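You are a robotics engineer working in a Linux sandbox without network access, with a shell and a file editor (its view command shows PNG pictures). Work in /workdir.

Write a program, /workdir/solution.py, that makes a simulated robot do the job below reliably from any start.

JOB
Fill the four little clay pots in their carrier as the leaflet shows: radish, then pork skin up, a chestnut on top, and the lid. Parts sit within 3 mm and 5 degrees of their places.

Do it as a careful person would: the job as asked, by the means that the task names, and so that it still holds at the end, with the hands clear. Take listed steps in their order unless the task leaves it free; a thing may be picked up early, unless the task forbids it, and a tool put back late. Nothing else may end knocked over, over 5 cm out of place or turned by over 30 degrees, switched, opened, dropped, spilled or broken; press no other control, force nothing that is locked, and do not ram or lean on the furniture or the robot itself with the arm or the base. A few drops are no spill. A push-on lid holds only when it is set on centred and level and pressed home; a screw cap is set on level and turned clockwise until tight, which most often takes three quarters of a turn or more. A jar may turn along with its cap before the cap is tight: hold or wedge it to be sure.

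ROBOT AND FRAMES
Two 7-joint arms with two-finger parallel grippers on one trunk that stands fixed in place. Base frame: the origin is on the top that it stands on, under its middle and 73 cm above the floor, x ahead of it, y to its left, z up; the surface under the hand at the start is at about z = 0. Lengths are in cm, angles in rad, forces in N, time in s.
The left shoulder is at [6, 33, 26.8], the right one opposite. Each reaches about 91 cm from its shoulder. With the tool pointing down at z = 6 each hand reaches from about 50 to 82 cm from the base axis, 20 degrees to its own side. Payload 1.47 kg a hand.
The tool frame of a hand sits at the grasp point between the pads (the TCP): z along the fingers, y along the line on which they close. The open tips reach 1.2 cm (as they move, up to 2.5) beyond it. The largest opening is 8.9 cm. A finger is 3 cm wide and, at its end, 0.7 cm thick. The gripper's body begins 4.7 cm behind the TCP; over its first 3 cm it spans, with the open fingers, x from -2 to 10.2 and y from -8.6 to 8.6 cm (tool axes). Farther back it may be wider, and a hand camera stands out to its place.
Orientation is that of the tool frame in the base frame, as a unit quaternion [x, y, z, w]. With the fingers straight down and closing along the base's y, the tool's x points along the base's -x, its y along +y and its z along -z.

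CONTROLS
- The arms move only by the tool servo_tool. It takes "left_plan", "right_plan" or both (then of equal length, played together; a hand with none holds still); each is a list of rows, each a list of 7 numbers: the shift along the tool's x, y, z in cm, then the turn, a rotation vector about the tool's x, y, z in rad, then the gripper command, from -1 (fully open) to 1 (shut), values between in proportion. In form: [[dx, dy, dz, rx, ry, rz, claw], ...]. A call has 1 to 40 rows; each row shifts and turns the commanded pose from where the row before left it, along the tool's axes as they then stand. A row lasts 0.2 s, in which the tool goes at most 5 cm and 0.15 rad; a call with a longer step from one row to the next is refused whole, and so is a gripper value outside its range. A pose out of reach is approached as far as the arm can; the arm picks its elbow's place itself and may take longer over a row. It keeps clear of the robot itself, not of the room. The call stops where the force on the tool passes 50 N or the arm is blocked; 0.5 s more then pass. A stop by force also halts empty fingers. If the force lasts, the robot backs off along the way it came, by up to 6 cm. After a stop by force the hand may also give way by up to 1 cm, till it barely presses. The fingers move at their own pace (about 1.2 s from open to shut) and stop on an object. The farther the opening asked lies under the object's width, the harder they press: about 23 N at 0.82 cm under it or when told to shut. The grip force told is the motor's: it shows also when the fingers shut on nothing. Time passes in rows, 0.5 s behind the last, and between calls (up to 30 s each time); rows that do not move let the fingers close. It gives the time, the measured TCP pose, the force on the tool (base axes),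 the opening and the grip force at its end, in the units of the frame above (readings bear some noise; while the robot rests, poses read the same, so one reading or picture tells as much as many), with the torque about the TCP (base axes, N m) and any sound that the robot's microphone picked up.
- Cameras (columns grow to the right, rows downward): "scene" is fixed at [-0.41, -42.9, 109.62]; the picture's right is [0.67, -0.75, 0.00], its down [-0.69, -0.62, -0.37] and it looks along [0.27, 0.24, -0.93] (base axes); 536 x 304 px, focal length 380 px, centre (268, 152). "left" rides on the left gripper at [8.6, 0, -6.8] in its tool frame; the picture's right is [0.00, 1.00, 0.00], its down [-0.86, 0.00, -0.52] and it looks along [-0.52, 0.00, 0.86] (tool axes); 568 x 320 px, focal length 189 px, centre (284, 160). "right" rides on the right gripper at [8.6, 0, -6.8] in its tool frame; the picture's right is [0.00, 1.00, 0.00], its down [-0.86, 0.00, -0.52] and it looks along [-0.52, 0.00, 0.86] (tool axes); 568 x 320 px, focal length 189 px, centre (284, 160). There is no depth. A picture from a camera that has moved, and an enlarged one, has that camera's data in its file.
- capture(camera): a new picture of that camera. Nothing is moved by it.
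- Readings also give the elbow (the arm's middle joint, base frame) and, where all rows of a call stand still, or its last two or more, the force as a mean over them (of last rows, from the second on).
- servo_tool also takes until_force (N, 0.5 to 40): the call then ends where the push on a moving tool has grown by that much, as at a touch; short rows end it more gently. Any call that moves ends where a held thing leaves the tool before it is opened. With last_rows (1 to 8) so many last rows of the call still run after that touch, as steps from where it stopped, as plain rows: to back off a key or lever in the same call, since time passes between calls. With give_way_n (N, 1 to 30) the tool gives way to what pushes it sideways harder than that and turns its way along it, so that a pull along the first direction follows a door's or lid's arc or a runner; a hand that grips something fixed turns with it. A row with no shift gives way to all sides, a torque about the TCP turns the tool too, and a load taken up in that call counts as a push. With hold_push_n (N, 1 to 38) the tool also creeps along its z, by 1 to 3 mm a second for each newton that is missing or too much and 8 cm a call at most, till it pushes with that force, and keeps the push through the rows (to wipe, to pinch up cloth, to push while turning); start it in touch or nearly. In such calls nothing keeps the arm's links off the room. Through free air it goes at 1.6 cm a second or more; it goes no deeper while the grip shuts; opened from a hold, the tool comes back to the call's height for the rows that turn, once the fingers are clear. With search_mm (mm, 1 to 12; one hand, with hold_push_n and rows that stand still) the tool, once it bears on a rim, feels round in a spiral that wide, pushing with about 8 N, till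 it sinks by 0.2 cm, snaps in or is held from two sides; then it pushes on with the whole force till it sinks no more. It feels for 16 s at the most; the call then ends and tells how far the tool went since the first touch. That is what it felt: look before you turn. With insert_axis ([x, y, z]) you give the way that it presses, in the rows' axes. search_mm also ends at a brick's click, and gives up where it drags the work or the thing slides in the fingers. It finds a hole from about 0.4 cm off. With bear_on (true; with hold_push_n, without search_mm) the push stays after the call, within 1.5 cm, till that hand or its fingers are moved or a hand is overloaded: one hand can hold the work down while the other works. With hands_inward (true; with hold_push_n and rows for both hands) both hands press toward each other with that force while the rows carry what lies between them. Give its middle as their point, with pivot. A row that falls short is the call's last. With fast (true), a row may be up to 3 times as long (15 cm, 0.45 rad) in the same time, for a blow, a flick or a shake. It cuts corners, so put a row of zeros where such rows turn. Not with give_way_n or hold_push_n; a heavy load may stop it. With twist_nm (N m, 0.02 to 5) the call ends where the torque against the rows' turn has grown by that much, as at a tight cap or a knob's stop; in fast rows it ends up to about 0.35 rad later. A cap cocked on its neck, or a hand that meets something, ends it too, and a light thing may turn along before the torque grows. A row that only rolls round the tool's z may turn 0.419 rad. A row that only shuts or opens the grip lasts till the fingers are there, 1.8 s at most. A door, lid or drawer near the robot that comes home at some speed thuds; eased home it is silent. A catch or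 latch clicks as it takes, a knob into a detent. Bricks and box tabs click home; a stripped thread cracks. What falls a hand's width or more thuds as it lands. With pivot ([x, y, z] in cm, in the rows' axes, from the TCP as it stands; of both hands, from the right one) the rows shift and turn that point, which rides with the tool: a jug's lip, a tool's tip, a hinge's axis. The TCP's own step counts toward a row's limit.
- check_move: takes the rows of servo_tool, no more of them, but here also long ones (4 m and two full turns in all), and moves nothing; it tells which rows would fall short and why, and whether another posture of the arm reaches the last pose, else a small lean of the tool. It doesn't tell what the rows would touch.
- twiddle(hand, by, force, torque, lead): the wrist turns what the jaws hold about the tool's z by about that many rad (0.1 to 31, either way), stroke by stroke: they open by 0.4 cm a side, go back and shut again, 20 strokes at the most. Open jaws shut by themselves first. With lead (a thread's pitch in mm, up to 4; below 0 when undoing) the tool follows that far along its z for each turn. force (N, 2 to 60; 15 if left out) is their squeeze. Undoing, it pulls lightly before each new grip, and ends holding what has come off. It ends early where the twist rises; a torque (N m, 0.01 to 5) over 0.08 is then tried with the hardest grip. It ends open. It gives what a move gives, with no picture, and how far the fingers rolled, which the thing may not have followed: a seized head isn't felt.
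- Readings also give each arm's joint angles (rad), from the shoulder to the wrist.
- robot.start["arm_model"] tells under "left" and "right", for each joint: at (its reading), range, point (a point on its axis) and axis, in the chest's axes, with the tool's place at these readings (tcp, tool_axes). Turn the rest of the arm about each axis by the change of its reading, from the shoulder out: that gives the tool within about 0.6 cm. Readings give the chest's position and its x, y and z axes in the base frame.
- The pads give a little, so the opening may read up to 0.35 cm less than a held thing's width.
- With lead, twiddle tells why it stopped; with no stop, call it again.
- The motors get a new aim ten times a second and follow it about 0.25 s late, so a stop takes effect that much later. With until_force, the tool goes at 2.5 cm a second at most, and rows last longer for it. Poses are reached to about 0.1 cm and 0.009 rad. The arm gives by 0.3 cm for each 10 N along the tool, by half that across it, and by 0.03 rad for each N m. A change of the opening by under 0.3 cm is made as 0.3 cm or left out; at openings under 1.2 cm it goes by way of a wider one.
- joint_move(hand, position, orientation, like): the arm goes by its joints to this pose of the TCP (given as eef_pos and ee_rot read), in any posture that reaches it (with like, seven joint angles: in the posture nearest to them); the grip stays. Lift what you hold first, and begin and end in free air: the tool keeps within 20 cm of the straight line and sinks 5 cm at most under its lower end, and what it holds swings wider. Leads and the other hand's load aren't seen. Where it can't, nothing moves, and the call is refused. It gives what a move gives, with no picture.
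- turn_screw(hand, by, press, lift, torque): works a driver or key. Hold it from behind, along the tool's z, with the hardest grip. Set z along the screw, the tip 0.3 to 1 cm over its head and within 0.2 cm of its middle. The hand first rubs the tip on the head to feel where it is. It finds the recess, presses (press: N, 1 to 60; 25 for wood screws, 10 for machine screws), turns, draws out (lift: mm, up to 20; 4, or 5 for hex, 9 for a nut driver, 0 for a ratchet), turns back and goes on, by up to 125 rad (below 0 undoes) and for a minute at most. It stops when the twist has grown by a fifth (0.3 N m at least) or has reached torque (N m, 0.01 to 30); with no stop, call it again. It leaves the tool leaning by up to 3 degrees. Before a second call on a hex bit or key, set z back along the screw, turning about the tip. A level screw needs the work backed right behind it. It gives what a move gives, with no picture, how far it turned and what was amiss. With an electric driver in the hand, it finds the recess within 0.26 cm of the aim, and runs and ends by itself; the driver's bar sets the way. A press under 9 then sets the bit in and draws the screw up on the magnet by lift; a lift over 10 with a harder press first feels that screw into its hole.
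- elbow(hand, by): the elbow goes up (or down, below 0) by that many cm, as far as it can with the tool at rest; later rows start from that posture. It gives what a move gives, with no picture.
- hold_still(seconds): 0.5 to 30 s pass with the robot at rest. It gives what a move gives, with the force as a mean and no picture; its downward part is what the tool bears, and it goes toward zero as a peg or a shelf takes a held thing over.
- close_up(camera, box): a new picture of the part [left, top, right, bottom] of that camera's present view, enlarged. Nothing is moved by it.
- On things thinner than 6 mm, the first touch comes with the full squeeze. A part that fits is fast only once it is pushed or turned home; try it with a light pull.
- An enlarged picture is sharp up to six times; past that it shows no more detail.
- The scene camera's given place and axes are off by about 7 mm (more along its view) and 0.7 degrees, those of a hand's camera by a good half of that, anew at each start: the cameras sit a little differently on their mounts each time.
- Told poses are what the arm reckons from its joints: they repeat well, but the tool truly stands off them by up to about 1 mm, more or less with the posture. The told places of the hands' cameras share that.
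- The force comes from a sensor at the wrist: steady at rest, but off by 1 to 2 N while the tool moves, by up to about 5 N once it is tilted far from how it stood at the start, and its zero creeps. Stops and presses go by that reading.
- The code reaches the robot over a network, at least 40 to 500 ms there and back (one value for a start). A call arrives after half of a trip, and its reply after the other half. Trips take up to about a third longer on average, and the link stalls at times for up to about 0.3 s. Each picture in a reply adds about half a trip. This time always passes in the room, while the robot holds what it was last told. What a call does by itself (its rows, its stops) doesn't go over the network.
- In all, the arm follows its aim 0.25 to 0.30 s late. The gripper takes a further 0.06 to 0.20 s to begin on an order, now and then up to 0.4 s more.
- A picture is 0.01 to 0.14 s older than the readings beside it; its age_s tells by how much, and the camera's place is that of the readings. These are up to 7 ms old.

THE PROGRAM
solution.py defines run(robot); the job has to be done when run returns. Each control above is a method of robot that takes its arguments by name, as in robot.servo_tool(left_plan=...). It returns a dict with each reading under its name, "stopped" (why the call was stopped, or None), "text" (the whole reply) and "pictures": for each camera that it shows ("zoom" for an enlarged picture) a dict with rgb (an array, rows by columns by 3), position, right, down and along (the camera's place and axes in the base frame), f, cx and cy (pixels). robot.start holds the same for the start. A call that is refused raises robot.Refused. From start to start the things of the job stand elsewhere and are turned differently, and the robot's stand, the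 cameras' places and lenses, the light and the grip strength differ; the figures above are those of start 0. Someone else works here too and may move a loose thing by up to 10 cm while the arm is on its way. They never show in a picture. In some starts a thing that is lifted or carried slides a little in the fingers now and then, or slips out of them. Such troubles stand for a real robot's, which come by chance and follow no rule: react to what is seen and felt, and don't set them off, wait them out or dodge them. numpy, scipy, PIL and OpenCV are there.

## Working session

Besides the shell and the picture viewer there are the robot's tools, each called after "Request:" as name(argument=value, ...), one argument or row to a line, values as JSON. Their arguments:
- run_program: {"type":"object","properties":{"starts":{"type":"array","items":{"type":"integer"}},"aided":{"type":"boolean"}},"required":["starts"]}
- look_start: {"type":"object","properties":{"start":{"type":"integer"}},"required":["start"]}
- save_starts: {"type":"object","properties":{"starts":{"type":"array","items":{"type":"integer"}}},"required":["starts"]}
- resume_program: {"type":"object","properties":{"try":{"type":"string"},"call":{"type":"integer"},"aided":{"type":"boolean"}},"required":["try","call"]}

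Start 0 reads:
time_s: 0.0
left_eef_pos: [38.75, -5.57, 30.79]
left_ee_rot: [0.0, 1.0, 0.0, 0.0]
left_force: [0.0, 0.0, 0.0]
left_moment: [0.0, 0.0, 0.0]
left_width: 8.9
left_finger_force: 0.0
left_joint angles: [0.775, 0.091, 0.098, 1.703, -0.009, 1.347, -2.269]
left_elbow: [11.3, 27.09, 55.5]
right_eef_pos: [6.85, -73.05, 27.07]
right_ee_rot: [0.0, 1.0, 0.0, 0.0]
right_force: [0.0, 0.0, 0.0]
right_moment: [0.0, 0.0, 0.0]
right_width: 8.9
right_finger_force: 0.1
right_joint angles: [-1.484, -0.257, -0.059, 2.185, -0.016, 1.213, 1.606]
right_elbow: [5.51, -30.71, 56.49]
chest position: [-0.02, 0.01, 26.79]
chest axes: [[1.0, 0.0, 0.0], [0.0, 1.0, 0.0], [0.0, 0.0, 1.0]]
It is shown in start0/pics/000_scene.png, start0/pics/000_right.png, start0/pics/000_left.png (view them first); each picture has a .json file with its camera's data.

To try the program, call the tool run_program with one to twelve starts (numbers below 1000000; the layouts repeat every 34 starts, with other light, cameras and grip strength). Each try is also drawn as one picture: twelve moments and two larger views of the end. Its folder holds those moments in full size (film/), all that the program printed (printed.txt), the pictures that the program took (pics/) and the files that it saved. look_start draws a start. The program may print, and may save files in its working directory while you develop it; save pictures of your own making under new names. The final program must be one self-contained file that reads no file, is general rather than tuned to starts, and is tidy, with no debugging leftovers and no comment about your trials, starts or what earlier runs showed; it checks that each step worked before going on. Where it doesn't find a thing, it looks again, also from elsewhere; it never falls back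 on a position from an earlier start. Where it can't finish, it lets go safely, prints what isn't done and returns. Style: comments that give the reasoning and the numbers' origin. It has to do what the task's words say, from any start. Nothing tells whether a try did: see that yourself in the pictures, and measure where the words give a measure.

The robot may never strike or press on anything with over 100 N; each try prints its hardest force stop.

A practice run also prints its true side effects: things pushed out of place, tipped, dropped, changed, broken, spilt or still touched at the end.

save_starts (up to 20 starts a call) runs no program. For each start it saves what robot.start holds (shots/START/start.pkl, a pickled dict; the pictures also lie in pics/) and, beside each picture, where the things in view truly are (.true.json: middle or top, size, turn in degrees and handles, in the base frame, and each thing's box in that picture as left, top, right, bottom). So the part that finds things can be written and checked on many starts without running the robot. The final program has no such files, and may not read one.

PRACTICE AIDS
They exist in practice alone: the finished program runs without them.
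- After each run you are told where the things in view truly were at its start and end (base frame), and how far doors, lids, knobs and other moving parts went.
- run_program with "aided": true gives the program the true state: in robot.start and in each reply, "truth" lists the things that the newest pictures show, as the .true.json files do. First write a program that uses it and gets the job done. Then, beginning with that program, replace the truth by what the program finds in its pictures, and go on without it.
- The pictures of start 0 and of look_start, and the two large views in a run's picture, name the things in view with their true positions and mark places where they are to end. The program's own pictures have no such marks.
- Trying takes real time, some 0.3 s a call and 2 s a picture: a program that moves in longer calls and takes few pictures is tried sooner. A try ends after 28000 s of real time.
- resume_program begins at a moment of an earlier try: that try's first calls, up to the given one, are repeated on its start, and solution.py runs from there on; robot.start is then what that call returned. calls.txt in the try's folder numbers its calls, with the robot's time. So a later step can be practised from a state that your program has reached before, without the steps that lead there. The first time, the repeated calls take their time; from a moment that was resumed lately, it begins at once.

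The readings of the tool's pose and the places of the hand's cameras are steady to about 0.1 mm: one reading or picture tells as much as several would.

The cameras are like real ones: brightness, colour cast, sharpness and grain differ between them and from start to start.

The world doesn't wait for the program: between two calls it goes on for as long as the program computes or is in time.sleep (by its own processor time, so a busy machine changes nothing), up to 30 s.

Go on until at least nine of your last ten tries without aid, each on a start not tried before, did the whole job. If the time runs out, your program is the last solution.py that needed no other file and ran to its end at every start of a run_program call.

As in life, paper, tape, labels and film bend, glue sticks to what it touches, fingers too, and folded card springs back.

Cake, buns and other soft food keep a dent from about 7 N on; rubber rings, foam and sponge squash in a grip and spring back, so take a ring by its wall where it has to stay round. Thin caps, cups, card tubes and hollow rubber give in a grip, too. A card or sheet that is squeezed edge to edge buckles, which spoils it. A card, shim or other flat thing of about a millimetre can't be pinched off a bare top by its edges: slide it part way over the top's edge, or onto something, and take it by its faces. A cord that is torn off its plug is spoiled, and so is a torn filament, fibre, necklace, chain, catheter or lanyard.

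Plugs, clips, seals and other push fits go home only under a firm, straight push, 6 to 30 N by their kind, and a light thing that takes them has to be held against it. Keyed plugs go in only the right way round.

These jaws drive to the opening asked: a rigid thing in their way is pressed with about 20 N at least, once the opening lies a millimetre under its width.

```bash
cd /workdir; ls -laR . | head -50; for f in start0/pics/*.json; do echo $f; cat $f; echo; done; nproc; free -g; python3 -c "import numpy, scipy, cv2, PIL; print(numpy.__version__, scipy.__version__, cv2.__version__, PIL.__version__)"; python3 --version; pip list 2>/dev/null
```

```text
.:
total 16
drwxr-xr-x  4 agent agent 4096 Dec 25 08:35 .
drwxr-xr-x 22 root  root  4096 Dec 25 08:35 ..
drwxr-xr-x  2 agent agent 4096 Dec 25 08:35 pics
drwxr-xr-x  3 agent agent 4096 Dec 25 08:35 start0

./pics:
total 8
drwxr-xr-x 2 agent agent 4096 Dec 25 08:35 .
drwxr-xr-x 4 agent agent 4096 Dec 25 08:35 ..

./start0:
total 12
drwxr-xr-x 3 agent agent 4096 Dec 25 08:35 .
drwxr-xr-x 4 agent agent 4096 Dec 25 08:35 ..
drwxr-xr-x 2 agent agent 4096 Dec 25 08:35 pics

./start0/pics:
total 872
drwxr-xr-x 2 agent agent   4096 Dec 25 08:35 .
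drwxr-xr-x 3 agent agent   4096 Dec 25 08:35 ..
-rw-r--r-- 1 agent agent    191 Jan  1  1970 000_left.json
-rw-r--r-- 1 agent agent 302050 Jan  1  1970 000_left.png
-rw-r--r-- 1 agent agent    192 Jan  1  1970 000_right.json
-rw-r--r-- 1 agent agent 286599 Jan  1  1970 000_right.png
-rw-r--r-- 1 agent agent    196 Jan  1  1970 000_scene.json
-rw-r--r-- 1 agent agent 279607 Jan  1  1970 000_scene.png
start0/pics/000_left.json
{"position": [30.03, -5.55, 37.57], "right": [0.0001, 1.0, -0.0007], "down": [0.856, 0.0003, 0.5169], "along": [0.5169, -0.0007, -0.856], "f": 188.6, "cx": 284.0, "cy": 160.0, "age_s": 0.029}
start0/pics/000_right.json
{"position": [-1.82, -73.03, 33.94], "right": [-0.0007, 1.0, -0.0006], "down": [0.856, 0.0009, 0.5171], "along": [0.5171, -0.0001, -0.856], "f": 188.6, "cx": 284.0, "cy": 160.0, "age_s": 0.02}
start0/pics/000_scene.json
{"position": [-0.41, -42.9, 109.62], "right": [0.6657, -0.7463, 0.0], "down": [-0.6944, -0.6194, -0.3662], "along": [0.2732, 0.2437, -0.9306], "f": 379.7, "cx": 268.0, "cy": 152.0, "age_s": 0.028}
2
               total        used        free      shared  buff/cache   available
Mem:               3           0           3           0           0           3
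Swap:              0           0           0
2.3.5 1.16.1 4.12.0 12.3.0
Python 3.13.15
```

View /workdir/start0/pics/000_scene.png

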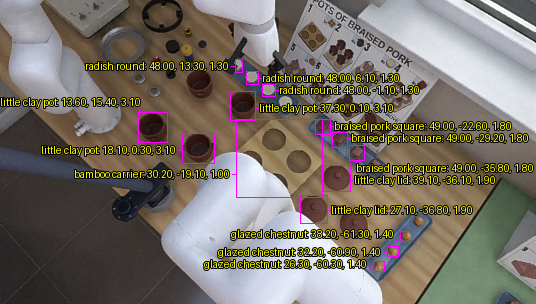

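View /workdir/start0/pics/000_left.png

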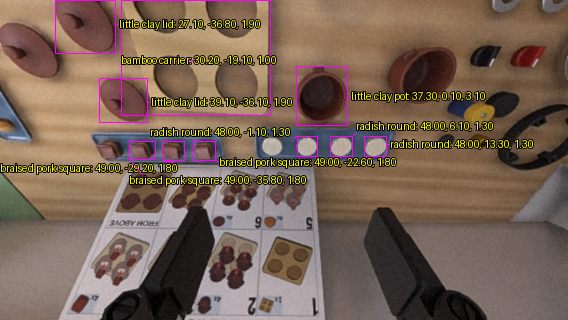

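View /workdir/start0/pics/000_right.png

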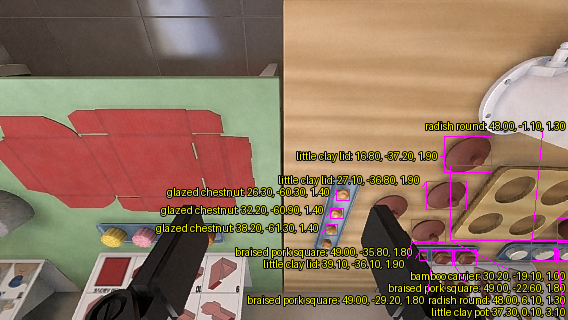

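Request:
save_starts(
  starts=[0,1,2,3,4,5,6,7,8,9,10,11,12,13,14,15,16,17,18,19],
)

```text
shots/0: start.pkl, pics/000_scene.true.json, pics/000_right.true.json, pics/000_left.true.json
shots/1: start.pkl, pics/000_scene.true.json, pics/000_right.true.json, pics/000_left.true.json
shots/2: start.pkl, pics/000_scene.true.json, pics/000_right.true.json, pics/000_left.true.json
shots/3: start.pkl, pics/000_scene.true.json, pics/000_right.true.json, pics/000_left.true.json
shots/4: start.pkl, pics/000_scene.true.json, pics/000_right.true.json, pics/000_left.true.json
shots/5: start.pkl, pics/000_scene.true.json, pics/000_right.true.json, pics/000_left.true.json
shots/6: start.pkl, pics/000_scene.true.json, pics/000_right.true.json, pics/000_left.true.json
shots/7: start.pkl, pics/000_scene.true.json, pics/000_right.true.json, pics/000_left.true.json
shots/8: start.pkl, pics/000_scene.true.json, pics/000_right.true.json, pics/000_left.true.json
shots/9: start.pkl, pics/000_scene.true.json, pics/000_right.true.json, pics/000_left.true.json
shots/10: start.pkl, pics/000_scene.true.json, pics/000_right.true.json, pics/000_left.true.json
shots/11: start.pkl, pics/000_scene.true.json, pics/000_right.true.json, pics/000_left.true.json
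shots/12: start.pkl, pics/000_scene.true.json, pics/000_right.true.json, pics/000_left.true.json
shots/13: start.pkl, pics/000_scene.true.json, pics/000_right.true.json, pics/000_left.true.json
shots/14: start.pkl, pics/000_scene.true.json, pics/000_right.true.json, pics/000_left.true.json
shots/15: start.pkl, pics/000_scene.true.json, pics/000_right.true.json, pics/000_left.true.json
shots/16: start.pkl, pics/000_scene.true.json, pics/000_right.true.json, pics/000_left.true.json
shots/17: start.pkl, pics/000_scene.true.json, pics/000_right.true.json, pics/000_left.true.json
shots/18: start.pkl, pics/000_scene.true.json, pics/000_right.true.json, pics/000_left.true.json
shots/19: start.pkl, pics/000_scene.true.json, pics/000_right.true.json, pics/000_left.true.json
```

Request:
look_start(
  start=1,
)

```text
time_s: 0.0
left_eef_pos: [50.46, 2.04, 34.1]
left_ee_rot: [0.001, 1.0, 0.0, -0.001]
left_force: [0.0, 0.0, 0.0]
left_moment: [0.0, 0.0, 0.0]
left_width: 8.88
left_finger_force: 0.1
left_joint angles: [0.264, 0.246, 0.412, 1.431, -0.098, 1.485, -2.47]
left_elbow: [16.9, 27.9, 54.0]
right_eef_pos: [45.6, -45.01, 24.15]
right_ee_rot: [0.0, 1.0, 0.001, 0.0]
right_force: [0.0, 0.0, 0.0]
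right_moment: [0.0, 0.0, 0.0]
right_width: 8.88
right_finger_force: 0.1
right_joint angles: [-1.269, -0.318, 0.887, 2.201, 0.269, 1.161, 2.625]
right_elbow: [8.1, -26.11, 55.69]
chest position: [0.01, -0.0, 26.78]
chest axes: [[1.0, -0.0002, 0.0], [0.0002, 1.0, 0.0], [0.0, 0.0, 1.0]]
pictures: runs/002_start1/pics/000_scene.png, runs/002_start1/pics/000_right.png, runs/002_start1/pics/000_left.png
```

```bash
cd /workdir; python3 -c "
import json,pickle
for c in ['scene','left','right']:
    d=json.load(open(f'shots/0/pics/000_{c}.true.json'))
    print(c)
    if isinstance(d,dict):
        for k,v in d.items():
            if isinstance(v,list):
                for t in v: print('  ',t)
            else: print(k,v)
    else:
        for t in d: print('  ',t)
s=pickle.load(open('shots/0/start.pkl','rb'))
for k,v in s.items():
    if k!='pictures': print(k,v)
print({k:{a:(b if a!='rgb' else b.shape) for a,b in v.items()} for k,v in s['pictures'].items()})
"; ls shots/0 shots/0/pics
```

```text
scene
time_s 0.0
   {'name': 'bamboo carrier', 'centre': [30.2, -19.1, 1.0], 'size': [21.2, 21.2, 2.0], 'yaw': -93.0, 'tilt': 0, 'foot_top_z': [0.0, 2.0], 'box': [236, 119, 322, 197]}
   {'name': 'little clay pot', 'centre': [18.1, 0.3, 3.1], 'size': [9.4, 7.9, 6.2], 'yaw': -44.0, 'tilt': 0, 'foot_top_z': [0.0, 6.2], 'box': [182, 133, 214, 163]}
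   {'name': 'radish round', 'centre': [48.0, 13.3, 1.3], 'size': [4.2, 4.2, 1.5], 'yaw': -90.0, 'tilt': 0, 'foot_top_z': [0.5, 2.0], 'box': [235, 59, 242, 72]}
   {'name': 'braised pork square', 'centre': [49.0, -22.6, 1.8], 'size': [3.4, 3.4, 2.6], 'yaw': -86.0, 'tilt': 0, 'foot_top_z': [0.5, 3.1], 'box': [315, 119, 330, 134]}
   {'name': 'glazed chestnut', 'centre': [26.3, -60.3, 1.4], 'size': [2.9, 2.8, 1.9], 'yaw': -95.0, 'tilt': 6, 'foot_top_z': [0.2, 2.6], 'box': [373, 261, 384, 271]}
   {'name': 'little clay lid', 'centre': [27.1, -36.8, 1.9], 'size': [8.0, 8.0, 3.7], 'yaw': -88.0, 'tilt': 0, 'foot_top_z': [0.0, 3.7], 'box': [300, 195, 327, 223]}
   {'name': 'little clay pot', 'centre': [13.6, 15.4, 3.1], 'size': [9.4, 7.9, 6.2], 'yaw': 54.0, 'tilt': 0, 'foot_top_z': [0.0, 6.2], 'box': [138, 112, 167, 142]}
   {'name': 'radish round', 'centre': [48.0, 6.1, 1.3], 'size': [4.2, 4.2, 1.5], 'yaw': -90.0, 'tilt': 0, 'foot_top_z': [0.5, 2.0], 'box': [246, 71, 258, 84]}
   {'name': 'braised pork square', 'centre': [49.0, -29.2, 1.8], 'size': [3.4, 3.4, 2.6], 'yaw': -96.0, 'tilt': 0, 'foot_top_z': [0.5, 3.1], 'box': [332, 132, 347, 147]}
   {'name': 'glazed chestnut', 'centre': [32.2, -60.9, 1.4], 'size': [2.9, 2.8, 1.9], 'yaw': -45.0, 'tilt': 6, 'foot_top_z': [0.2, 2.6], 'box': [387, 246, 398, 256]}
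   {'name': 'little clay lid', 'centre': [16.8, -37.2, 1.9], 'size': [8.0, 8.0, 3.7], 'yaw': -93.0, 'tilt': 0, 'foot_top_z': [0.0, 3.7]}
   {'name': 'little clay pot', 'centre': [37.3, 0.1, 3.1], 'size': [9.4, 7.9, 6.2], 'yaw': 10.0, 'tilt': 0, 'foot_top_z': [0.0, 6.2], 'box': [230, 91, 255, 120]}
   {'name': 'radish round', 'centre': [48.0, -1.1, 1.3], 'size': [4.2, 4.2, 1.5], 'yaw': -90.0, 'tilt': 0, 'foot_top_z': [0.5, 2.0], 'box': [262, 84, 275, 96]}
   {'name': 'braised pork square', 'centre': [49.0, -35.8, 1.8], 'size': [3.4, 3.4, 2.6], 'yaw': -88.0, 'tilt': 0, 'foot_top_z': [0.5, 3.1], 'box': [349, 145, 364, 160]}
   {'name': 'glazed chestnut', 'centre': [38.2, -61.3, 1.4], 'size': [2.9, 2.8, 1.9], 'yaw': 5.0, 'tilt': 6, 'foot_top_z': [0.2, 2.6], 'box': [400, 231, 411, 241]}
   {'name': 'little clay lid', 'centre': [39.1, -36.1, 1.9], 'size': [8.0, 8.0, 3.7], 'yaw': -89.0, 'tilt': 0, 'foot_top_z': [0.0, 3.7], 'box': [323, 165, 350, 191]}
left
time_s 0.0
   {'name': 'bamboo carrier', 'centre': [30.2, -19.1, 1.0], 'size': [21.2, 21.2, 2.0], 'yaw': -93.0, 'tilt': 0, 'foot_top_z': [0.0, 2.0], 'box': [121, 0, 270, 115]}
   {'name': 'little clay pot', 'centre': [18.1, 0.3, 3.1], 'size': [9.4, 7.9, 6.2], 'yaw': -44.0, 'tilt': 0, 'foot_top_z': [0.0, 6.2]}
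   {'name': 'radish round', 'centre': [48.0, 13.3, 1.3], 'size': [4.2, 4.2, 1.5], 'yaw': -90.0, 'tilt': 0, 'foot_top_z': [0.5, 2.0], 'box': [364, 136, 386, 156]}
   {'name': 'braised pork square', 'centre': [49.0, -22.6, 1.8], 'size': [3.4, 3.4, 2.6], 'yaw': -86.0, 'tilt': 0, 'foot_top_z': [0.5, 3.1], 'box': [193, 141, 215, 160]}
   {'name': 'glazed chestnut', 'centre': [26.3, -60.3, 1.4], 'size': [2.9, 2.8, 1.9], 'yaw': -95.0, 'tilt': 6, 'foot_top_z': [0.2, 2.6]}
   {'name': 'little clay lid', 'centre': [27.1, -36.8, 1.9], 'size': [8.0, 8.0, 3.7], 'yaw': -88.0, 'tilt': 0, 'foot_top_z': [0.0, 3.7], 'box': [55, 0, 115, 53]}
   {'name': 'little clay pot', 'centre': [13.6, 15.4, 3.1], 'size': [9.4, 7.9, 6.2], 'yaw': 54.0, 'tilt': 0, 'foot_top_z': [0.0, 6.2]}
   {'name': 'radish round', 'centre': [48.0, 6.1, 1.3], 'size': [4.2, 4.2, 1.5], 'yaw': -90.0, 'tilt': 0, 'foot_top_z': [0.5, 2.0], 'box': [330, 136, 352, 156]}
   {'name': 'braised pork square', 'centre': [49.0, -29.2, 1.8], 'size': [3.4, 3.4, 2.6], 'yaw': -96.0, 'tilt': 0, 'foot_top_z': [0.5, 3.1], 'box': [162, 141, 184, 160]}
   {'name': 'glazed chestnut', 'centre': [32.2, -60.9, 1.4], 'size': [2.9, 2.8, 1.9], 'yaw': -45.0, 'tilt': 6, 'foot_top_z': [0.2, 2.6]}
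   {'name': 'little clay lid', 'centre': [16.8, -37.2, 1.9], 'size': [8.0, 8.0, 3.7], 'yaw': -93.0, 'tilt': 0, 'foot_top_z': [0.0, 3.7]}
   {'name': 'little clay pot', 'centre': [37.3, 0.1, 3.1], 'size': [9.4, 7.9, 6.2], 'yaw': 10.0, 'tilt': 0, 'foot_top_z': [0.0, 6.2], 'box': [296, 66, 347, 125]}
   {'name': 'radish round', 'centre': [48.0, -1.1, 1.3], 'size': [4.2, 4.2, 1.5], 'yaw': -90.0, 'tilt': 0, 'foot_top_z': [0.5, 2.0], 'box': [297, 136, 317, 156]}
   {'name': 'braised pork square', 'centre': [49.0, -35.8, 1.8], 'size': [3.4, 3.4, 2.6], 'yaw': -88.0, 'tilt': 0, 'foot_top_z': [0.5, 3.1], 'box': [129, 141, 155, 159]}
   {'name': 'glazed chestnut', 'centre': [38.2, -61.3, 1.4], 'size': [2.9, 2.8, 1.9], 'yaw': 5.0, 'tilt': 6, 'foot_top_z': [0.2, 2.6]}
   {'name': 'little clay lid', 'centre': [39.1, -36.1, 1.9], 'size': [8.0, 8.0, 3.7], 'yaw': -89.0, 'tilt': 0, 'foot_top_z': [0.0, 3.7], 'box': [99, 78, 147, 122]}
right
time_s 0.0
   {'name': 'bamboo carrier', 'centre': [30.2, -19.1, 1.0], 'size': [21.2, 21.2, 2.0], 'yaw': -93.0, 'tilt': 0, 'foot_top_z': [0.0, 2.0], 'box': [450, 165, 568, 240]}
   {'name': 'little clay pot', 'centre': [18.1, 0.3, 3.1], 'size': [9.4, 7.9, 6.2], 'yaw': -44.0, 'tilt': 0, 'foot_top_z': [0.0, 6.2]}
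   {'name': 'radish round', 'centre': [48.0, 13.3, 1.3], 'size': [4.2, 4.2, 1.5], 'yaw': -90.0, 'tilt': 0, 'foot_top_z': [0.5, 2.0]}
   {'name': 'braised pork square', 'centre': [49.0, -22.6, 1.8], 'size': [3.4, 3.4, 2.6], 'yaw': -86.0, 'tilt': 0, 'foot_top_z': [0.5, 3.1], 'box': [454, 250, 476, 265]}
   {'name': 'glazed chestnut', 'centre': [26.3, -60.3, 1.4], 'size': [2.9, 2.8, 1.9], 'yaw': -95.0, 'tilt': 6, 'foot_top_z': [0.2, 2.6], 'box': [336, 189, 349, 200]}
   {'name': 'little clay lid', 'centre': [27.1, -36.8, 1.9], 'size': [8.0, 8.0, 3.7], 'yaw': -88.0, 'tilt': 0, 'foot_top_z': [0.0, 3.7], 'box': [426, 181, 466, 209]}
   {'name': 'little clay pot', 'centre': [13.6, 15.4, 3.1], 'size': [9.4, 7.9, 6.2], 'yaw': 54.0, 'tilt': 0, 'foot_top_z': [0.0, 6.2]}
   {'name': 'radish round', 'centre': [48.0, 6.1, 1.3], 'size': [4.2, 4.2, 1.5], 'yaw': -90.0, 'tilt': 0, 'foot_top_z': [0.5, 2.0], 'box': [556, 247, 568, 260]}
   {'name': 'braised pork square', 'centre': [49.0, -29.2, 1.8], 'size': [3.4, 3.4, 2.6], 'yaw': -96.0, 'tilt': 0, 'foot_top_z': [0.5, 3.1], 'box': [431, 250, 452, 265]}
   {'name': 'glazed chestnut', 'centre': [32.2, -60.9, 1.4], 'size': [2.9, 2.8, 1.9], 'yaw': -45.0, 'tilt': 6, 'foot_top_z': [0.2, 2.6], 'box': [330, 208, 343, 218]}
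   {'name': 'little clay lid', 'centre': [16.8, -37.2, 1.9], 'size': [8.0, 8.0, 3.7], 'yaw': -93.0, 'tilt': 0, 'foot_top_z': [0.0, 3.7], 'box': [444, 136, 491, 172]}
   {'name': 'little clay pot', 'centre': [37.3, 0.1, 3.1], 'size': [9.4, 7.9, 6.2], 'yaw': 10.0, 'tilt': 0, 'foot_top_z': [0.0, 6.2], 'box': [557, 218, 568, 242]}
   {'name': 'radish round', 'centre': [48.0, -1.1, 1.3], 'size': [4.2, 4.2, 1.5], 'yaw': -90.0, 'tilt': 0, 'foot_top_z': [0.5, 2.0], 'box': [531, 247, 554, 260]}
   {'name': 'braised pork square', 'centre': [49.0, -35.8, 1.8], 'size': [3.4, 3.4, 2.6], 'yaw': -88.0, 'tilt': 0, 'foot_top_z': [0.5, 3.1], 'box': [419, 250, 427, 260]}
   {'name': 'glazed chestnut', 'centre': [38.2, -61.3, 1.4], 'size': [2.9, 2.8, 1.9], 'yaw': 5.0, 'tilt': 6, 'foot_top_z': [0.2, 2.6], 'box': [325, 224, 337, 235]}
   {'name': 'little clay lid', 'centre': [39.1, -36.1, 1.9], 'size': [8.0, 8.0, 3.7], 'yaw': -89.0, 'tilt': 0, 'foot_top_z': [0.0, 3.7], 'box': [411, 219, 445, 242]}
stopped None
text time_s: 0.0
left_eef_pos: [38.75, -5.57, 30.79]
left_ee_rot: [0.0, 1.0, 0.0, 0.0]
left_force: [0.0, 0.0, 0.0]
left_moment: [0.0, 0.0, 0.0]
left_width: 8.9
left_finger_force: 0.0
left_joint angles: [0.775, 0.091, 0.098, 1.703, -0.009, 1.347, -2.269]
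left_elbow: [11.3, 27.09, 55.5]
right_eef_pos: [6.85, -73.05, 27.07]
right_ee_rot: [0.0, 1.0, 0.0, 0.0]
right_force: [0.0, 0.0, 0.0]
right_moment: [0.0, 0.0, 0.0]
right_width: 8.9
right_finger_force: 0.1
right_joint angles: [-1.484, -0.257, -0.059, 2.185, -0.016, 1.213, 1.606]
right_elbow: [5.51, -30.71, 56.49]
chest position: [-0.02, 0.01, 26.79]
chest axes: [[1.0, 0.0, 0.0], [0.0, 1.0, 0.0], [0.0, 0.0, 1.0]]
time_s 0.0
left_eef_pos [38.75, -5.57, 30.79]
left_ee_rot [0.0, 1.0, 0.0, 0.0]
left_force [0.0, 0.0, 0.0]
left_moment [0.0, 0.0, 0.0]
left_width 8.9
left_finger_force 0.0
left_joint angles [0.775, 0.091, 0.098, 1.703, -0.009, 1.347, -2.269]
left_elbow [11.3, 27.09, 55.5]
right_eef_pos [6.85, -73.05, 27.07]
right_ee_rot [0.0, 1.0, 0.0, 0.0]
right_force [0.0, 0.0, 0.0]
right_moment [0.0, 0.0, 0.0]
right_width 8.9
right_finger_force 0.1
right_joint angles [-1.484, -0.257, -0.059, 2.185, -0.016, 1.213, 1.606]
right_elbow [5.51, -30.71, 56.49]
chest position [-0.02, 0.01, 26.79]
chest axes [[1.0, 0.0, 0.0], [0.0, 1.0, 0.0], [0.0, 0.0, 1.0]]
arm_model {'left': {'at': [0.77493, 0.09093, 0.09687, 1.70396, -0.0089, 1.34687, -2.26875], 'range': [[-3.05433, 3.05433], [-2.02458, 2.05949], [-3.05433, 3.05433], [-0.05236, 3.15905], [-3.05433, 3.05433], [-1.65806, 3.10669], [-3.05433, 3.05433]], 'point': [[6.0, 33.0, 0.0], [6.0, 33.0, 0.0], [7.9, 31.14, 29.18], [11.26, 27.14, 28.71], [33.87, 0.26, 28.67], [33.87, 0.26, 28.67], [38.75, -5.56, 18.97]], 'axis': [[0.0, 0.0, -1.0], [0.6996, 0.7145, 0.0], [-0.0649, 0.0635, -0.9959], [0.7652, 0.6437, -0.0088], [-0.6262, 0.7474, 0.2218], [0.7665, 0.6423, -0.0002], [0.0, 0.0003, 1.0]], 'slides': [False, False, False, False, False, False, False], 'tcp': [38.75, -5.57, 3.99], 'tool_axes': [[-1.0, 0.0006, 0.0], [0.0006, 1.0, -0.0003], [0.0,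 -0.0003, -1.0]]}, 'right': {'at': [-1.48318, -0.25656, -0.06004, 2.18428, -0.01641, 1.21335, 1.60588], 'range': [[-3.05433, 3.05433], [-2.02458, 2.05949], [-3.05433, 3.05433], [-0.05236, 3.15905], [-3.05433, 3.05433], [-1.65806, 3.10669], [-3.05433, 3.05433]], 'point': [[6.0, -33.0, 0.0], [6.0, -33.0, 0.0], [5.35, -25.59, 28.34], [5.48, -30.67, 29.67], [6.58, -65.45, 24.95], [6.58, -65.45, 24.95], [6.85, -73.05, 15.25]], 'axis': [[0.0, 0.0, 1.0], [0.9962, 0.0875, 0.0], [-0.0222, 0.2527, 0.9673], [0.9994, 0.0295, 0.0152], [0.033, -0.9362, -0.3498], [0.9994, 0.0353, -0.0001], [-0.0001, -0.0001, -1.0]], 'slides': [False, False, False, False, False, False, False], 'tcp': [6.84, -73.05, 0.27], 'tool_axes': [[-1.0, -0.0002, 0.0001], [-0.0002, 1.0, -0.0001], [-0.0001, -0.0001, -1.0]]}}
{'scene': {'position': array([ -0.41, -42.9 , 109.62]), 'right': array([ 0.6657, -0.7463,  0.    ]), 'down': array([-0.6944, -0.6194, -0.3662]), 'along': array([ 0.2732,  0.2437, -0.9306]), 'f': 379.7, 'cx': 268.0, 'cy': 152.0, 'age_s': 0.028, 'rgb': (304, 536, 3)}, 'right': {'position': array([ -1.82, -73.03,  33.94]), 'right': array([-7.e-04,  1.e+00, -6.e-04]), 'down': array([0.856 , 0.0009, 0.5171]), 'along': array([ 5.171e-01, -1.000e-04, -8.560e-01]), 'f': 188.6, 'cx': 284.0, 'cy': 160.0, 'age_s': 0.02, 'rgb': (320, 568, 3)}, 'left': {'position': array([30.03, -5.55, 37.57]), 'right': array([ 1.e-04,  1.e+00, -7.e-04]), 'down': array([8.560e-01, 3.000e-04, 5.169e-01]), 'along': array([ 5.169e-01, -7.000e-04, -8.560e-01]), 'f': 188.6, 'cx': 284.0, 'cy': 160.0, 'age_s': 0.029, 'rgb': (320, 568, 3)}}
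shots/0:
pics
start.pkl

shots/0/pics:
000_left.json
000_left.png
000_left.true.json
000_right.json
000_right.png
000_right.true.json
000_scene.json
000_scene.png
000_scene.true.json
```

Request:
save_starts(
  starts=[20,21,22,23,24,25,26,27,28,29,30,31,32,33],
)

```text
shots/20: start.pkl, pics/000_scene.true.json, pics/000_right.true.json, pics/000_left.true.json
shots/21: start.pkl, pics/000_scene.true.json, pics/000_right.true.json, pics/000_left.true.json
shots/22: start.pkl, pics/000_scene.true.json, pics/000_right.true.json, pics/000_left.true.json
shots/23: start.pkl, pics/000_scene.true.json, pics/000_right.true.json, pics/000_left.true.json
shots/24: start.pkl, pics/000_scene.true.json, pics/000_right.true.json, pics/000_left.true.json
shots/25: start.pkl, pics/000_scene.true.json, pics/000_right.true.json, pics/000_left.true.json
shots/26: start.pkl, pics/000_scene.true.json, pics/000_right.true.json, pics/000_left.true.json
shots/27: start.pkl, pics/000_scene.true.json, pics/000_right.true.json, pics/000_left.true.json
shots/28: start.pkl, pics/000_scene.true.json, pics/000_right.true.json, pics/000_left.true.json
shots/29: start.pkl, pics/000_scene.true.json, pics/000_right.true.json, pics/000_left.true.json
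shots/30: start.pkl, pics/000_scene.true.json, pics/000_right.true.json, pics/000_left.true.json
shots/31: start.pkl, pics/000_scene.true.json, pics/000_right.true.json, pics/000_left.true.json
shots/32: start.pkl, pics/000_scene.true.json, pics/000_right.true.json, pics/000_left.true.json
shots/33: start.pkl, pics/000_scene.true.json, pics/000_right.true.json, pics/000_left.true.json
```

View /workdir/runs/002_start1/pics/000_scene.png

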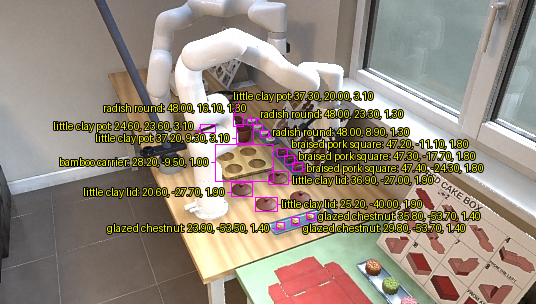

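```bash
cd /workdir; mkdir -p dev/img; cat > dev/montage.py <<'E'
import pickle,numpy as np,cv2
for cam in ['scene','left','right']:
    for b in range(3):
        ims=[]
        for s in range(b*12,min(34,b*12+12)):
            st=pickle.load(open(f'shots/{s}/start.pkl','rb'))
            im=st['pictures'][cam]['rgb'][:,:,::-1].copy()
            im=cv2.resize(im,(536,304))
            cv2.putText(im,str(s),(5,20),0,0.7,(0,255,255),2)
            ims.append(im)
        while len(ims)<12: ims.append(np.zeros_like(ims[0]))
        cv2.imwrite(f'dev/img/m_{cam}_{b}.png',np.vstack([np.hstack(ims[i*3:i*3+3]) for i in range(4)]))
E
python3 dev/montage.py
python3 -c "
import json,pickle
for s in range(34):
    st=pickle.load(open(f'shots/{s}/start.pkl','rb'))
    T={}
    for c in ['scene','left','right']:
        d=json.load(open(f'shots/{s}/pics/000_{c}.true.json'))
        for k,v in d.items():
            if isinstance(v,list):
                for t in v: T[(t['name'],tuple(t['centre']))]=t
    print(s,'L',st['left_eef_pos'],'R',st['right_eef_pos'],'cam',st['pictures']['scene']['position'].round(0),st['pictures']['scene']['f'],st['pictures']['left']['f'],st['pictures']['right']['f'], st['pictures']['left']['rgb'].shape)
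    names=sorted(set(k[0] for k in T))
    for n in names:
        print('    ',n[:16],' '.join('(%g,%g,%g|%d)'%(*t['centre'],t['yaw']) for k,t in T.items() if k[0]==n), set(tuple(t['size']) for k,t in T.items() if k[0]==n))
" > dev/layouts.txt; head -60 dev/layouts.txt
```

```text
0 L [38.75, -5.57, 30.79] R [6.85, -73.05, 27.07] cam [ -0. -43. 110.] 379.7 188.6 188.6 (320, 568, 3)
     bamboo carrier (30.2,-19.1,1|-93) {(21.2, 21.2, 2.0)}
     braised pork squ (49,-22.6,1.8|-86) (49,-29.2,1.8|-96) (49,-35.8,1.8|-88) {(3.4, 3.4, 2.6)}
     glazed chestnut (26.3,-60.3,1.4|-95) (32.2,-60.9,1.4|-45) (38.2,-61.3,1.4|5) {(2.9, 2.8, 1.9)}
     little clay lid (27.1,-36.8,1.9|-88) (16.8,-37.2,1.9|-93) (39.1,-36.1,1.9|-89) {(8.0, 8.0, 3.7)}
     little clay pot (18.1,0.3,3.1|-44) (13.6,15.4,3.1|54) (37.3,0.1,3.1|10) {(9.4, 7.9, 6.2)}
     radish round (48,13.3,1.3|-90) (48,6.1,1.3|-90) (48,-1.1,1.3|-90) {(4.2, 4.2, 1.5)}
1 L [50.46, 2.04, 34.1] R [45.6, -45.01, 24.15] cam [ -30. -150.   98.] 417.6 188.6 188.6 (320, 568, 3)
     bamboo carrier (28.2,-9.5,1|-93) {(21.2, 21.2, 2.0)}
     braised pork squ (47.2,-11.1,1.8|-85) (47.3,-17.7,1.8|-95) (47.4,-24.3,1.8|-87) {(3.4, 3.4, 2.6)}
     glazed chestnut (23.9,-53.5,1.4|-91) (29.8,-53.7,1.4|-41) (35.8,-53.7,1.4|9) {(2.9, 2.8, 1.9)}
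     little clay lid (20.6,-27.7,1.9|-87) (25.2,-40,1.9|-11) (36.9,-27,1.9|-87) {(8.0, 8.0, 3.7)}
     little clay pot (24.6,23.6,3.1|-164) (37.2,9.3,3.1|-1) (37.3,20,3.1|11) {(9.4, 7.9, 6.2)}
     radish round (48,23.3,1.3|-90) (48,16.1,1.3|-90) (48,8.9,1.3|-90) {(4.2, 4.2, 1.5)}
2 L [45.53, -8.32, 29.77] R [36.05, -49.45, 35.02] cam [ -42. -118.   85.] 417.6 188.6 188.6 (320, 568, 3)
     bamboo carrier (30.8,-21,1|-95) {(21.2, 21.2, 2.0)}
     braised pork squ (49.3,-19.6,1.8|-86) (49.3,-26.2,1.8|-96) (49.3,-32.8,1.8|-88) {(3.4, 3.4, 2.6)}
     glazed chestnut (25.9,-59.6,1.4|-90) (31.9,-59.7,1.4|-40) (37.8,-59.6,1.4|10) {(2.9, 2.8, 1.9)}
     little clay lid (21.5,-41.3,1.9|-95) (34.8,-69.2,1.9|-16) (36.5,-38.4,1.9|-89) {(8.0, 8.0, 3.7)}
     little clay pot (18.8,-1.4,3.1|20) (12.5,16.5,3.1|138) (33.6,-2.3,3.1|-6) {(9.4, 7.9, 6.2)}
     radish round (48,13.3,1.3|-90) (48,6.1,1.3|-90) (48,-1.1,1.3|-90) {(4.2, 4.2, 1.5)}
3 L [39.05, -3.09, 30.36] R [32.19, -49.65, 30.99] cam [-12.  23.  92.] 333.0 188.6 188.6 (320, 568, 3)
     bamboo carrier (28.7,-21,1|-86) {(21.2, 21.2, 2.0)}
     braised pork squ (48.3,-20.7,1.8|-89) (47.9,-27.3,1.8|-99) (47.5,-33.9,1.8|-91) {(3.4, 3.4, 2.6)}
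     glazed chestnut (23.4,-62.6,1.4|-91) (29.3,-62.8,1.4|-41) (35.3,-62.8,1.4|9) {(2.9, 2.8, 1.9)}
     little clay lid (31.3,-50.5,1.9|106) (33.3,-38.5,1.9|-80) {(8.0, 8.0, 3.7)}
     little clay pot (23.3,-1,3.1|14) (15.7,14.3,3.1|75) (36.2,-1.9,3.1|-6) (35,12.1,3.1|6) {(9.4, 7.9, 6.2)}
     radish round (48,13.3,1.3|-90) (48,6.1,1.3|-90) (48,-1.1,1.3|-90) {(4.2, 4.2, 1.5)}
4 L [46.28, -0.28, 34.54] R [43.46, -47.03, 25.08] cam [ -17. -110.   88.] 417.6 188.6 188.6 (320, 568, 3)
     bamboo carrier (31.1,-9.8,1|-89) {(21.2, 21.2, 2.0)}
     braised pork squ (48.6,-10.4,1.8|-90) (48.2,-16.9,1.8|-100) (47.7,-23.5,1.8|-92) {(3.4, 3.4, 2.6)}
     glazed chestnut (28.6,-54.5,1.4|-89) (34.6,-54.5,1.4|-39) (40.5,-54.3,1.4|11) {(2.9, 2.8, 1.9)}
     little clay lid (17.9,-32.8,1.9|-84) (29.1,-42,1.9|-94) (34.9,-26.7,1.9|-83) {(8.0, 8.0, 3.7)}
     little clay pot (21.9,8,3.1|-12) (35,13.7,3.1|-6) (34.8,27.6,3.1|145) {(9.4, 7.9, 6.2)}
     radish round (48,23.3,1.3|-90) (48,16.1,1.3|-90) (48,8.9,1.3|-90) {(4.2, 4.2, 1.5)}
5 L [45.92, -5.76, 25.25] R [6.85, -73.02, 32.09] cam [-10.  -2.  78.] 195.0 188.6 188.6 (320, 568, 3)
     bamboo carrier (23.8,-14.5,1|-84) {(21.2, 21.2, 2.0)}
     braised pork squ (43.8,-16.1,1.8|-87) (43.6,-22.7,1.8|-97) (43.4,-29.3,1.8|-89) {(3.4, 3.4, 2.6)}
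     glazed chestnut (20.4,-57.5,1.4|-98) (26.3,-58.4,1.4|-48) (32.2,-59.1,1.4|2) {(2.9, 2.8, 1.9)}
     little clay lid (20.1,-33.9,1.9|-76) (19.5,-47.4,1.9|-94) (33.8,-32.5,1.9|-95) {(8.0, 8.0, 3.7)}
     little clay pot (16.2,6.3,3.1|-14) (4.2,17.7,3.1|-92) (31.1,3.6,3.1|1) {(9.4, 7.9, 6.2)}
     radish round (43,18.3,1.3|-90) (43,11.1,1.3|-90) (43,3.9,1.3|-90) {(4.2, 4.2, 1.5)}
6 L [38.75, -5.15, 31.62] R [36.62, -52.57, 33.23] cam [ -9. -89.  73.] 331.4 188.6 188.6 (320, 568, 3)
     bamboo carrier (32.3,-20,1|-90) {(21.2, 21.2, 2.0)}
     braised pork squ (49.3,-19.6,1.8|-86) (49.3,-26.2,1.8|-96) (49.3,-32.8,1.8|-88) {(3.4, 3.4, 2.6)}
     glazed chestnut (33,-60.5,1.4|-107) (38.7,-62.2,1.4|-57) (44.4,-63.9,1.4|-7) {(2.9, 2.8, 1.9)}
     little clay lid (20.6,-36.9,1.9|-103) (8.7,-48.8,1.9|-25) (32.1,-37.5,1.9|-75) {(8.0, 8.0, 3.7)}
     little clay pot (22.7,-0.1,3.1|-33) (22.6,15.5,3.1|137) (36.1,-0.1,3.1|-8) {(9.4, 7.9, 6.2)}
     radish round (48,13.3,1.3|-90) (48,6.1,1.3|-90) (48,-1.1,1.3|-90) {(4.2, 4.2, 1.5)}
7 L [43.65, 30.78, 28.9] R [43.99, -14.4, 27.51] cam [ 8. 86. 66.] 349.5 188.6 188.6 (320, 568, 3)
     bamboo carrier (27.6,11.2,1|-93) {(21.2, 21.2, 2.0)}
     braised pork squ (47.9,7.9,1.8|-84) (48.2,1.3,1.8|-94) (48.4,-5.3,1.8|-86) {(3.4, 3.4, 2.6)}
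     glazed chestnut (25.3,-34.5,1.4|-85) (31.2,-34.1,1.4|-35) (37.1,-33.5,1.4|15) {(2.9, 2.8, 1.9)}
     little clay lid (24.2,-7.6,1.9|-102) (37.6,-21.3,1.9|-81) (37.4,-8,1.9|-77) {(8.0, 8.0, 3.7)}
     little clay pot (21.7,29.1,3.1|-9) (24.3,41.3,3.1|16) (37.7,31.7,3.1|5) {(9.4, 7.9, 6.2)}
     radish round (48,43.3,1.3|-90) (48,36.1,1.3|-90) (48,28.9,1.3|-90) {(4.2, 4.2, 1.5)}
8 L [46.28, -1.77, 26.2] R [36.83, -48.77, 30.83] cam [ -41. -148.  114.] 417.6 188.6 188.6 (320, 568, 3)
     bamboo carrier (31.8,-18.7,1|-89) {(21.2, 21.2, 2.0)}
     braised pork squ (49.3,-19.6,1.8|-86) (49.3,-26.2,1.8|-96) (49.3,-32.8,1.8|-88) {(3.4, 3.4, 2.6)}
     glazed chestnut (23.9,-65.4,1.4|-78) (29.7,-64.3,1.4|-28) (35.5,-63,1.4|22) {(2.9, 2.8, 1.9)}
```

View /workdir/dev/img/m_scene_0.png

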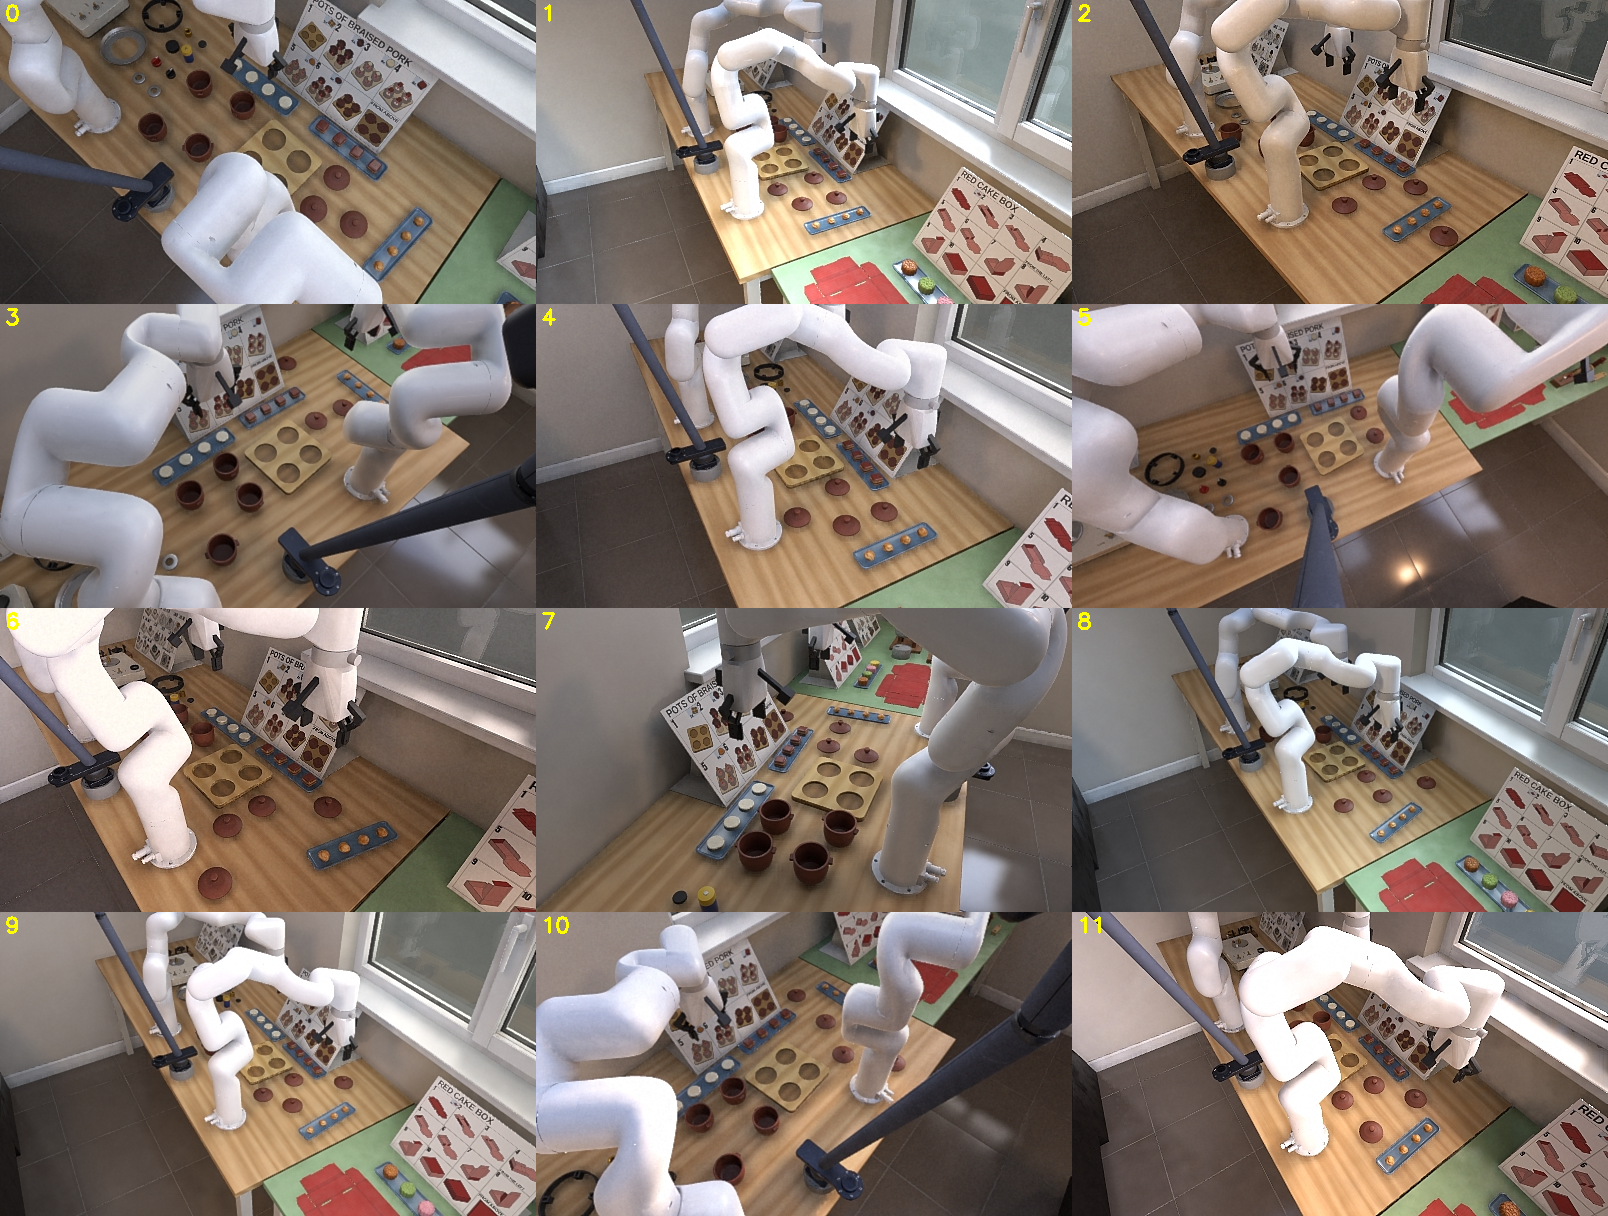

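```bash
cd /workdir; cat > dev/plotlay.py <<'E'
import json,pickle,numpy as np,cv2
def truth(s):
    T={}
    for c in ['scene','left','right']:
        d=json.load(open(f'shots/{s}/pics/000_{c}.true.json'))
        for k,v in d.items():
            if isinstance(v,list):
                for t in v: T[(t['name'],tuple(t['centre']))]=t
    return list(T.values())
if __name__=='__main__':
  ims=[]
  K=1.9
  names=set()
  for s in range(34):
    im=np.full((150,310,3),255,np.uint8)
    P=lambda x,y:(int(150-y*K),int(130-x*K))
    for y in (33,-33): cv2.circle(im,P(6,y),int(6.3*K),(0,0,0),1)
    cv2.circle(im,P(0,0),2,(0,0,0),-1)
    for t in truth(s):
        n=t['name'];x,y,z=t['centre'];names.add(n)
        col={'bamboo carrier':(0,180,220),'little clay pot':(0,0,200),'little clay lid':(200,0,200),'radish round':(120,120,120),'braised pork square':(0,60,120),'glazed chestnut':(0,160,0)}.get(n,(255,0,0))
        if n=='bamboo carrier':
            a=np.radians(t['yaw']);R=np.array([[np.cos(a),-np.sin(a)],[np.sin(a),np.cos(a)]])
            cv2.polylines(im,[np.array([P(*(np.array([x,y])+R@np.array(c)*10.6)) for c in [(1,1),(1,-1),(-1,-1),(-1,1)]])],True,col,1)
        else:
            cv2.circle(im,P(x,y),int(t['size'][1]/2*K),col,1)
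            if 'pot' in n:
                a=np.radians(t['yaw']);cv2.line(im,P(x+4.7*np.cos(a),y+4.7*np.sin(a)),P(x-4.7*np.cos(a),y-4.7*np.sin(a)),col,1)
    cv2.putText(im,str(s),(3,15),0,0.5,(0,0,0),1);cv2.rectangle(im,(0,0),(309,149),(200,200,200),1)
    ims.append(im)
  ims.append(ims[0]*0)
  cv2.imwrite('dev/img/lay.png',np.vstack([np.hstack(ims[i*5:i*5+5]) for i in range(7)]))
  print(names)
  import collections
  D=collections.defaultdict(list)
  for s in range(34):
    for t in truth(s): D[t['name']].append(t['centre']+[t['yaw'],t['tilt']]+t['size'])
  for n,v in D.items():
    v=np.array(v);print(n,len(v),'\n  min',v.min(0),'\n  max',v.max(0))
E
python3 dev/plotlay.py; grep -E '^[0-9]' dev/layouts.txt | cut -c1-70
```

```text
{'radish round', 'glazed chestnut', 'little clay lid', 'braised pork square', 'bamboo carrier', 'little clay pot'}
bamboo carrier 34 
  min [ 23.8 -21.1   1.  -96.    0.   21.2  21.2   2. ] 
  max [ 32.3  11.2   1.  -81.    0.   21.2  21.2   2. ]
little clay pot 104 
  min [   4.2   -3.3    3.1 -176.     0.     9.4    7.9    6.2] 
  max [ 53.9  41.3   3.1 155.    0.    9.4   7.9   6.2]
radish round 103 
  min [ 43.   -1.1   1.3 -90.    0.    4.2   4.2   1.5] 
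  max [ 48.   43.3   1.3 -90.    0.    4.2   4.2   1.5]
braised pork square 102 
  min [  42.3  -35.8    1.8 -100.     0.     3.4    3.4    2.6] 
  max [ 49.3   7.9   1.8 -81.    0.    3.4   3.4   2.6]
glazed chestnut 102 
  min [  14.5  -65.4    1.4 -107.     6.     2.9    2.8    1.9] 
  max [ 44.4 -33.5   1.4  31.    6.    2.9   2.8   1.9]
little clay lid 99 
  min [   3.   -69.2    1.9 -161.     0.     8.     8.     3.7] 
  max [ 61.8  -7.6   1.9 155.    0.    8.    8.    3.7]
0 L [38.75, -5.57, 30.79] R [6.85, -73.05, 27.07] cam [ -0. -43. 110.]
1 L [50.46, 2.04, 34.1] R [45.6, -45.01, 24.15] cam [ -30. -150.   98.
2 L [45.53, -8.32, 29.77] R [36.05, -49.45, 35.02] cam [ -42. -118.   
3 L [39.05, -3.09, 30.36] R [32.19, -49.65, 30.99] cam [-12.  23.  92.
4 L [46.28, -0.28, 34.54] R [43.46, -47.03, 25.08] cam [ -17. -110.   
5 L [45.92, -5.76, 25.25] R [6.85, -73.02, 32.09] cam [-10.  -2.  78.]
6 L [38.75, -5.15, 31.62] R [36.62, -52.57, 33.23] cam [ -9. -89.  73.
7 L [43.65, 30.78, 28.9] R [43.99, -14.4, 27.51] cam [ 8. 86. 66.] 349
8 L [46.28, -1.77, 26.2] R [36.83, -48.77, 30.83] cam [ -41. -148.  11
9 L [46.29, 0.74, 28.75] R [41.39, -48.89, 29.85] cam [ -36. -132.  11
10 L [45.97, -5.11, 24.69] R [18.69, -71.05, 28.43] cam [-13.  24.  88
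11 L [46.26, -0.69, 32.32] R [43.21, -47.34, 26.7] cam [ -8. -70.  87.
12 L [53.3, 0.15, 24.38] R [46.58, -44.01, 27.14] cam [  7. -95.  64.]
13 L [46.24, -0.06, 33.77] R [40.24, -35.12, 28.89] cam [ -1. -90.  62
14 L [38.77, -5.65, 31.18] R [6.86, -73.04, 33.1] cam [ -17. -112.   3
15 L [46.07, -5.0, 24.18] R [6.82, -73.05, 35.04] cam [  3. -47. 110.]
16 L [45.63, -7.6, 25.78] R [44.11, -46.46, 29.53] cam [ -64. -137.  1
17 L [46.16, -2.99, 33.96] R [6.82, -73.06, 27.89] cam [   8. -107.   
18 L [51.11, -3.46, 26.9] R [30.54, -47.5, 32.7] cam [-7. 26. 95.] 398
19 L [39.04, -3.04, 29.52] R [39.24, -50.65, 34.06] cam [ -34. -144.  
20 L [38.4, -7.5, 32.93] R [18.66, -70.98, 31.47] cam [  6. -32. 113.]
21 L [54.15, -1.94, 24.73] R [50.24, -43.86, 31.65] cam [  2. -94.  65
22 L [46.07, -4.36, 22.04] R [42.1, -48.31, 26.95] cam [ -1. -90.  75.
23 L [38.84, 5.15, 28.82] R [45.63, -45.04, 34.46] cam [ -49. -133.  1
24 L [52.95, 0.97, 26.55] R [21.48, -69.95, 25.02] cam [  -8. -144.   
25 L [46.25, -0.25, 27.79] R [42.28, -43.32, 32.07] cam [ -5. -75.  86
26 L [46.14, -2.92, 34.71] R [37.15, -43.26, 34.81] cam [ 1. 23. 95.] 
27 L [45.51, 8.23, 24.9] R [43.08, -38.17, 25.88] cam [-34. -98. 104.]
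28 L [39.01, -3.23, 29.66] R [6.84, -73.05, 35.04] cam [-28.  25.  87.
29 L [46.27, -0.25, 26.04] R [34.41, -53.48, 35.05] cam [-29. -92. 108
30 L [51.63, 10.61, 25.54] R [38.8, -25.21, 32.8] cam [ -6. -93.  55.]
31 L [38.92, -4.46, 30.89] R [6.8, -73.05, 24.94] cam [ -26. -151.  12
32 L [48.77, 4.92, 34.38] R [41.48, -45.94, 25.22] cam [ -2.   4. 103.
33 L [38.97, 4.36, 31.94] R [45.03, -38.72, 29.49] cam [ -0. -74.  82.
```

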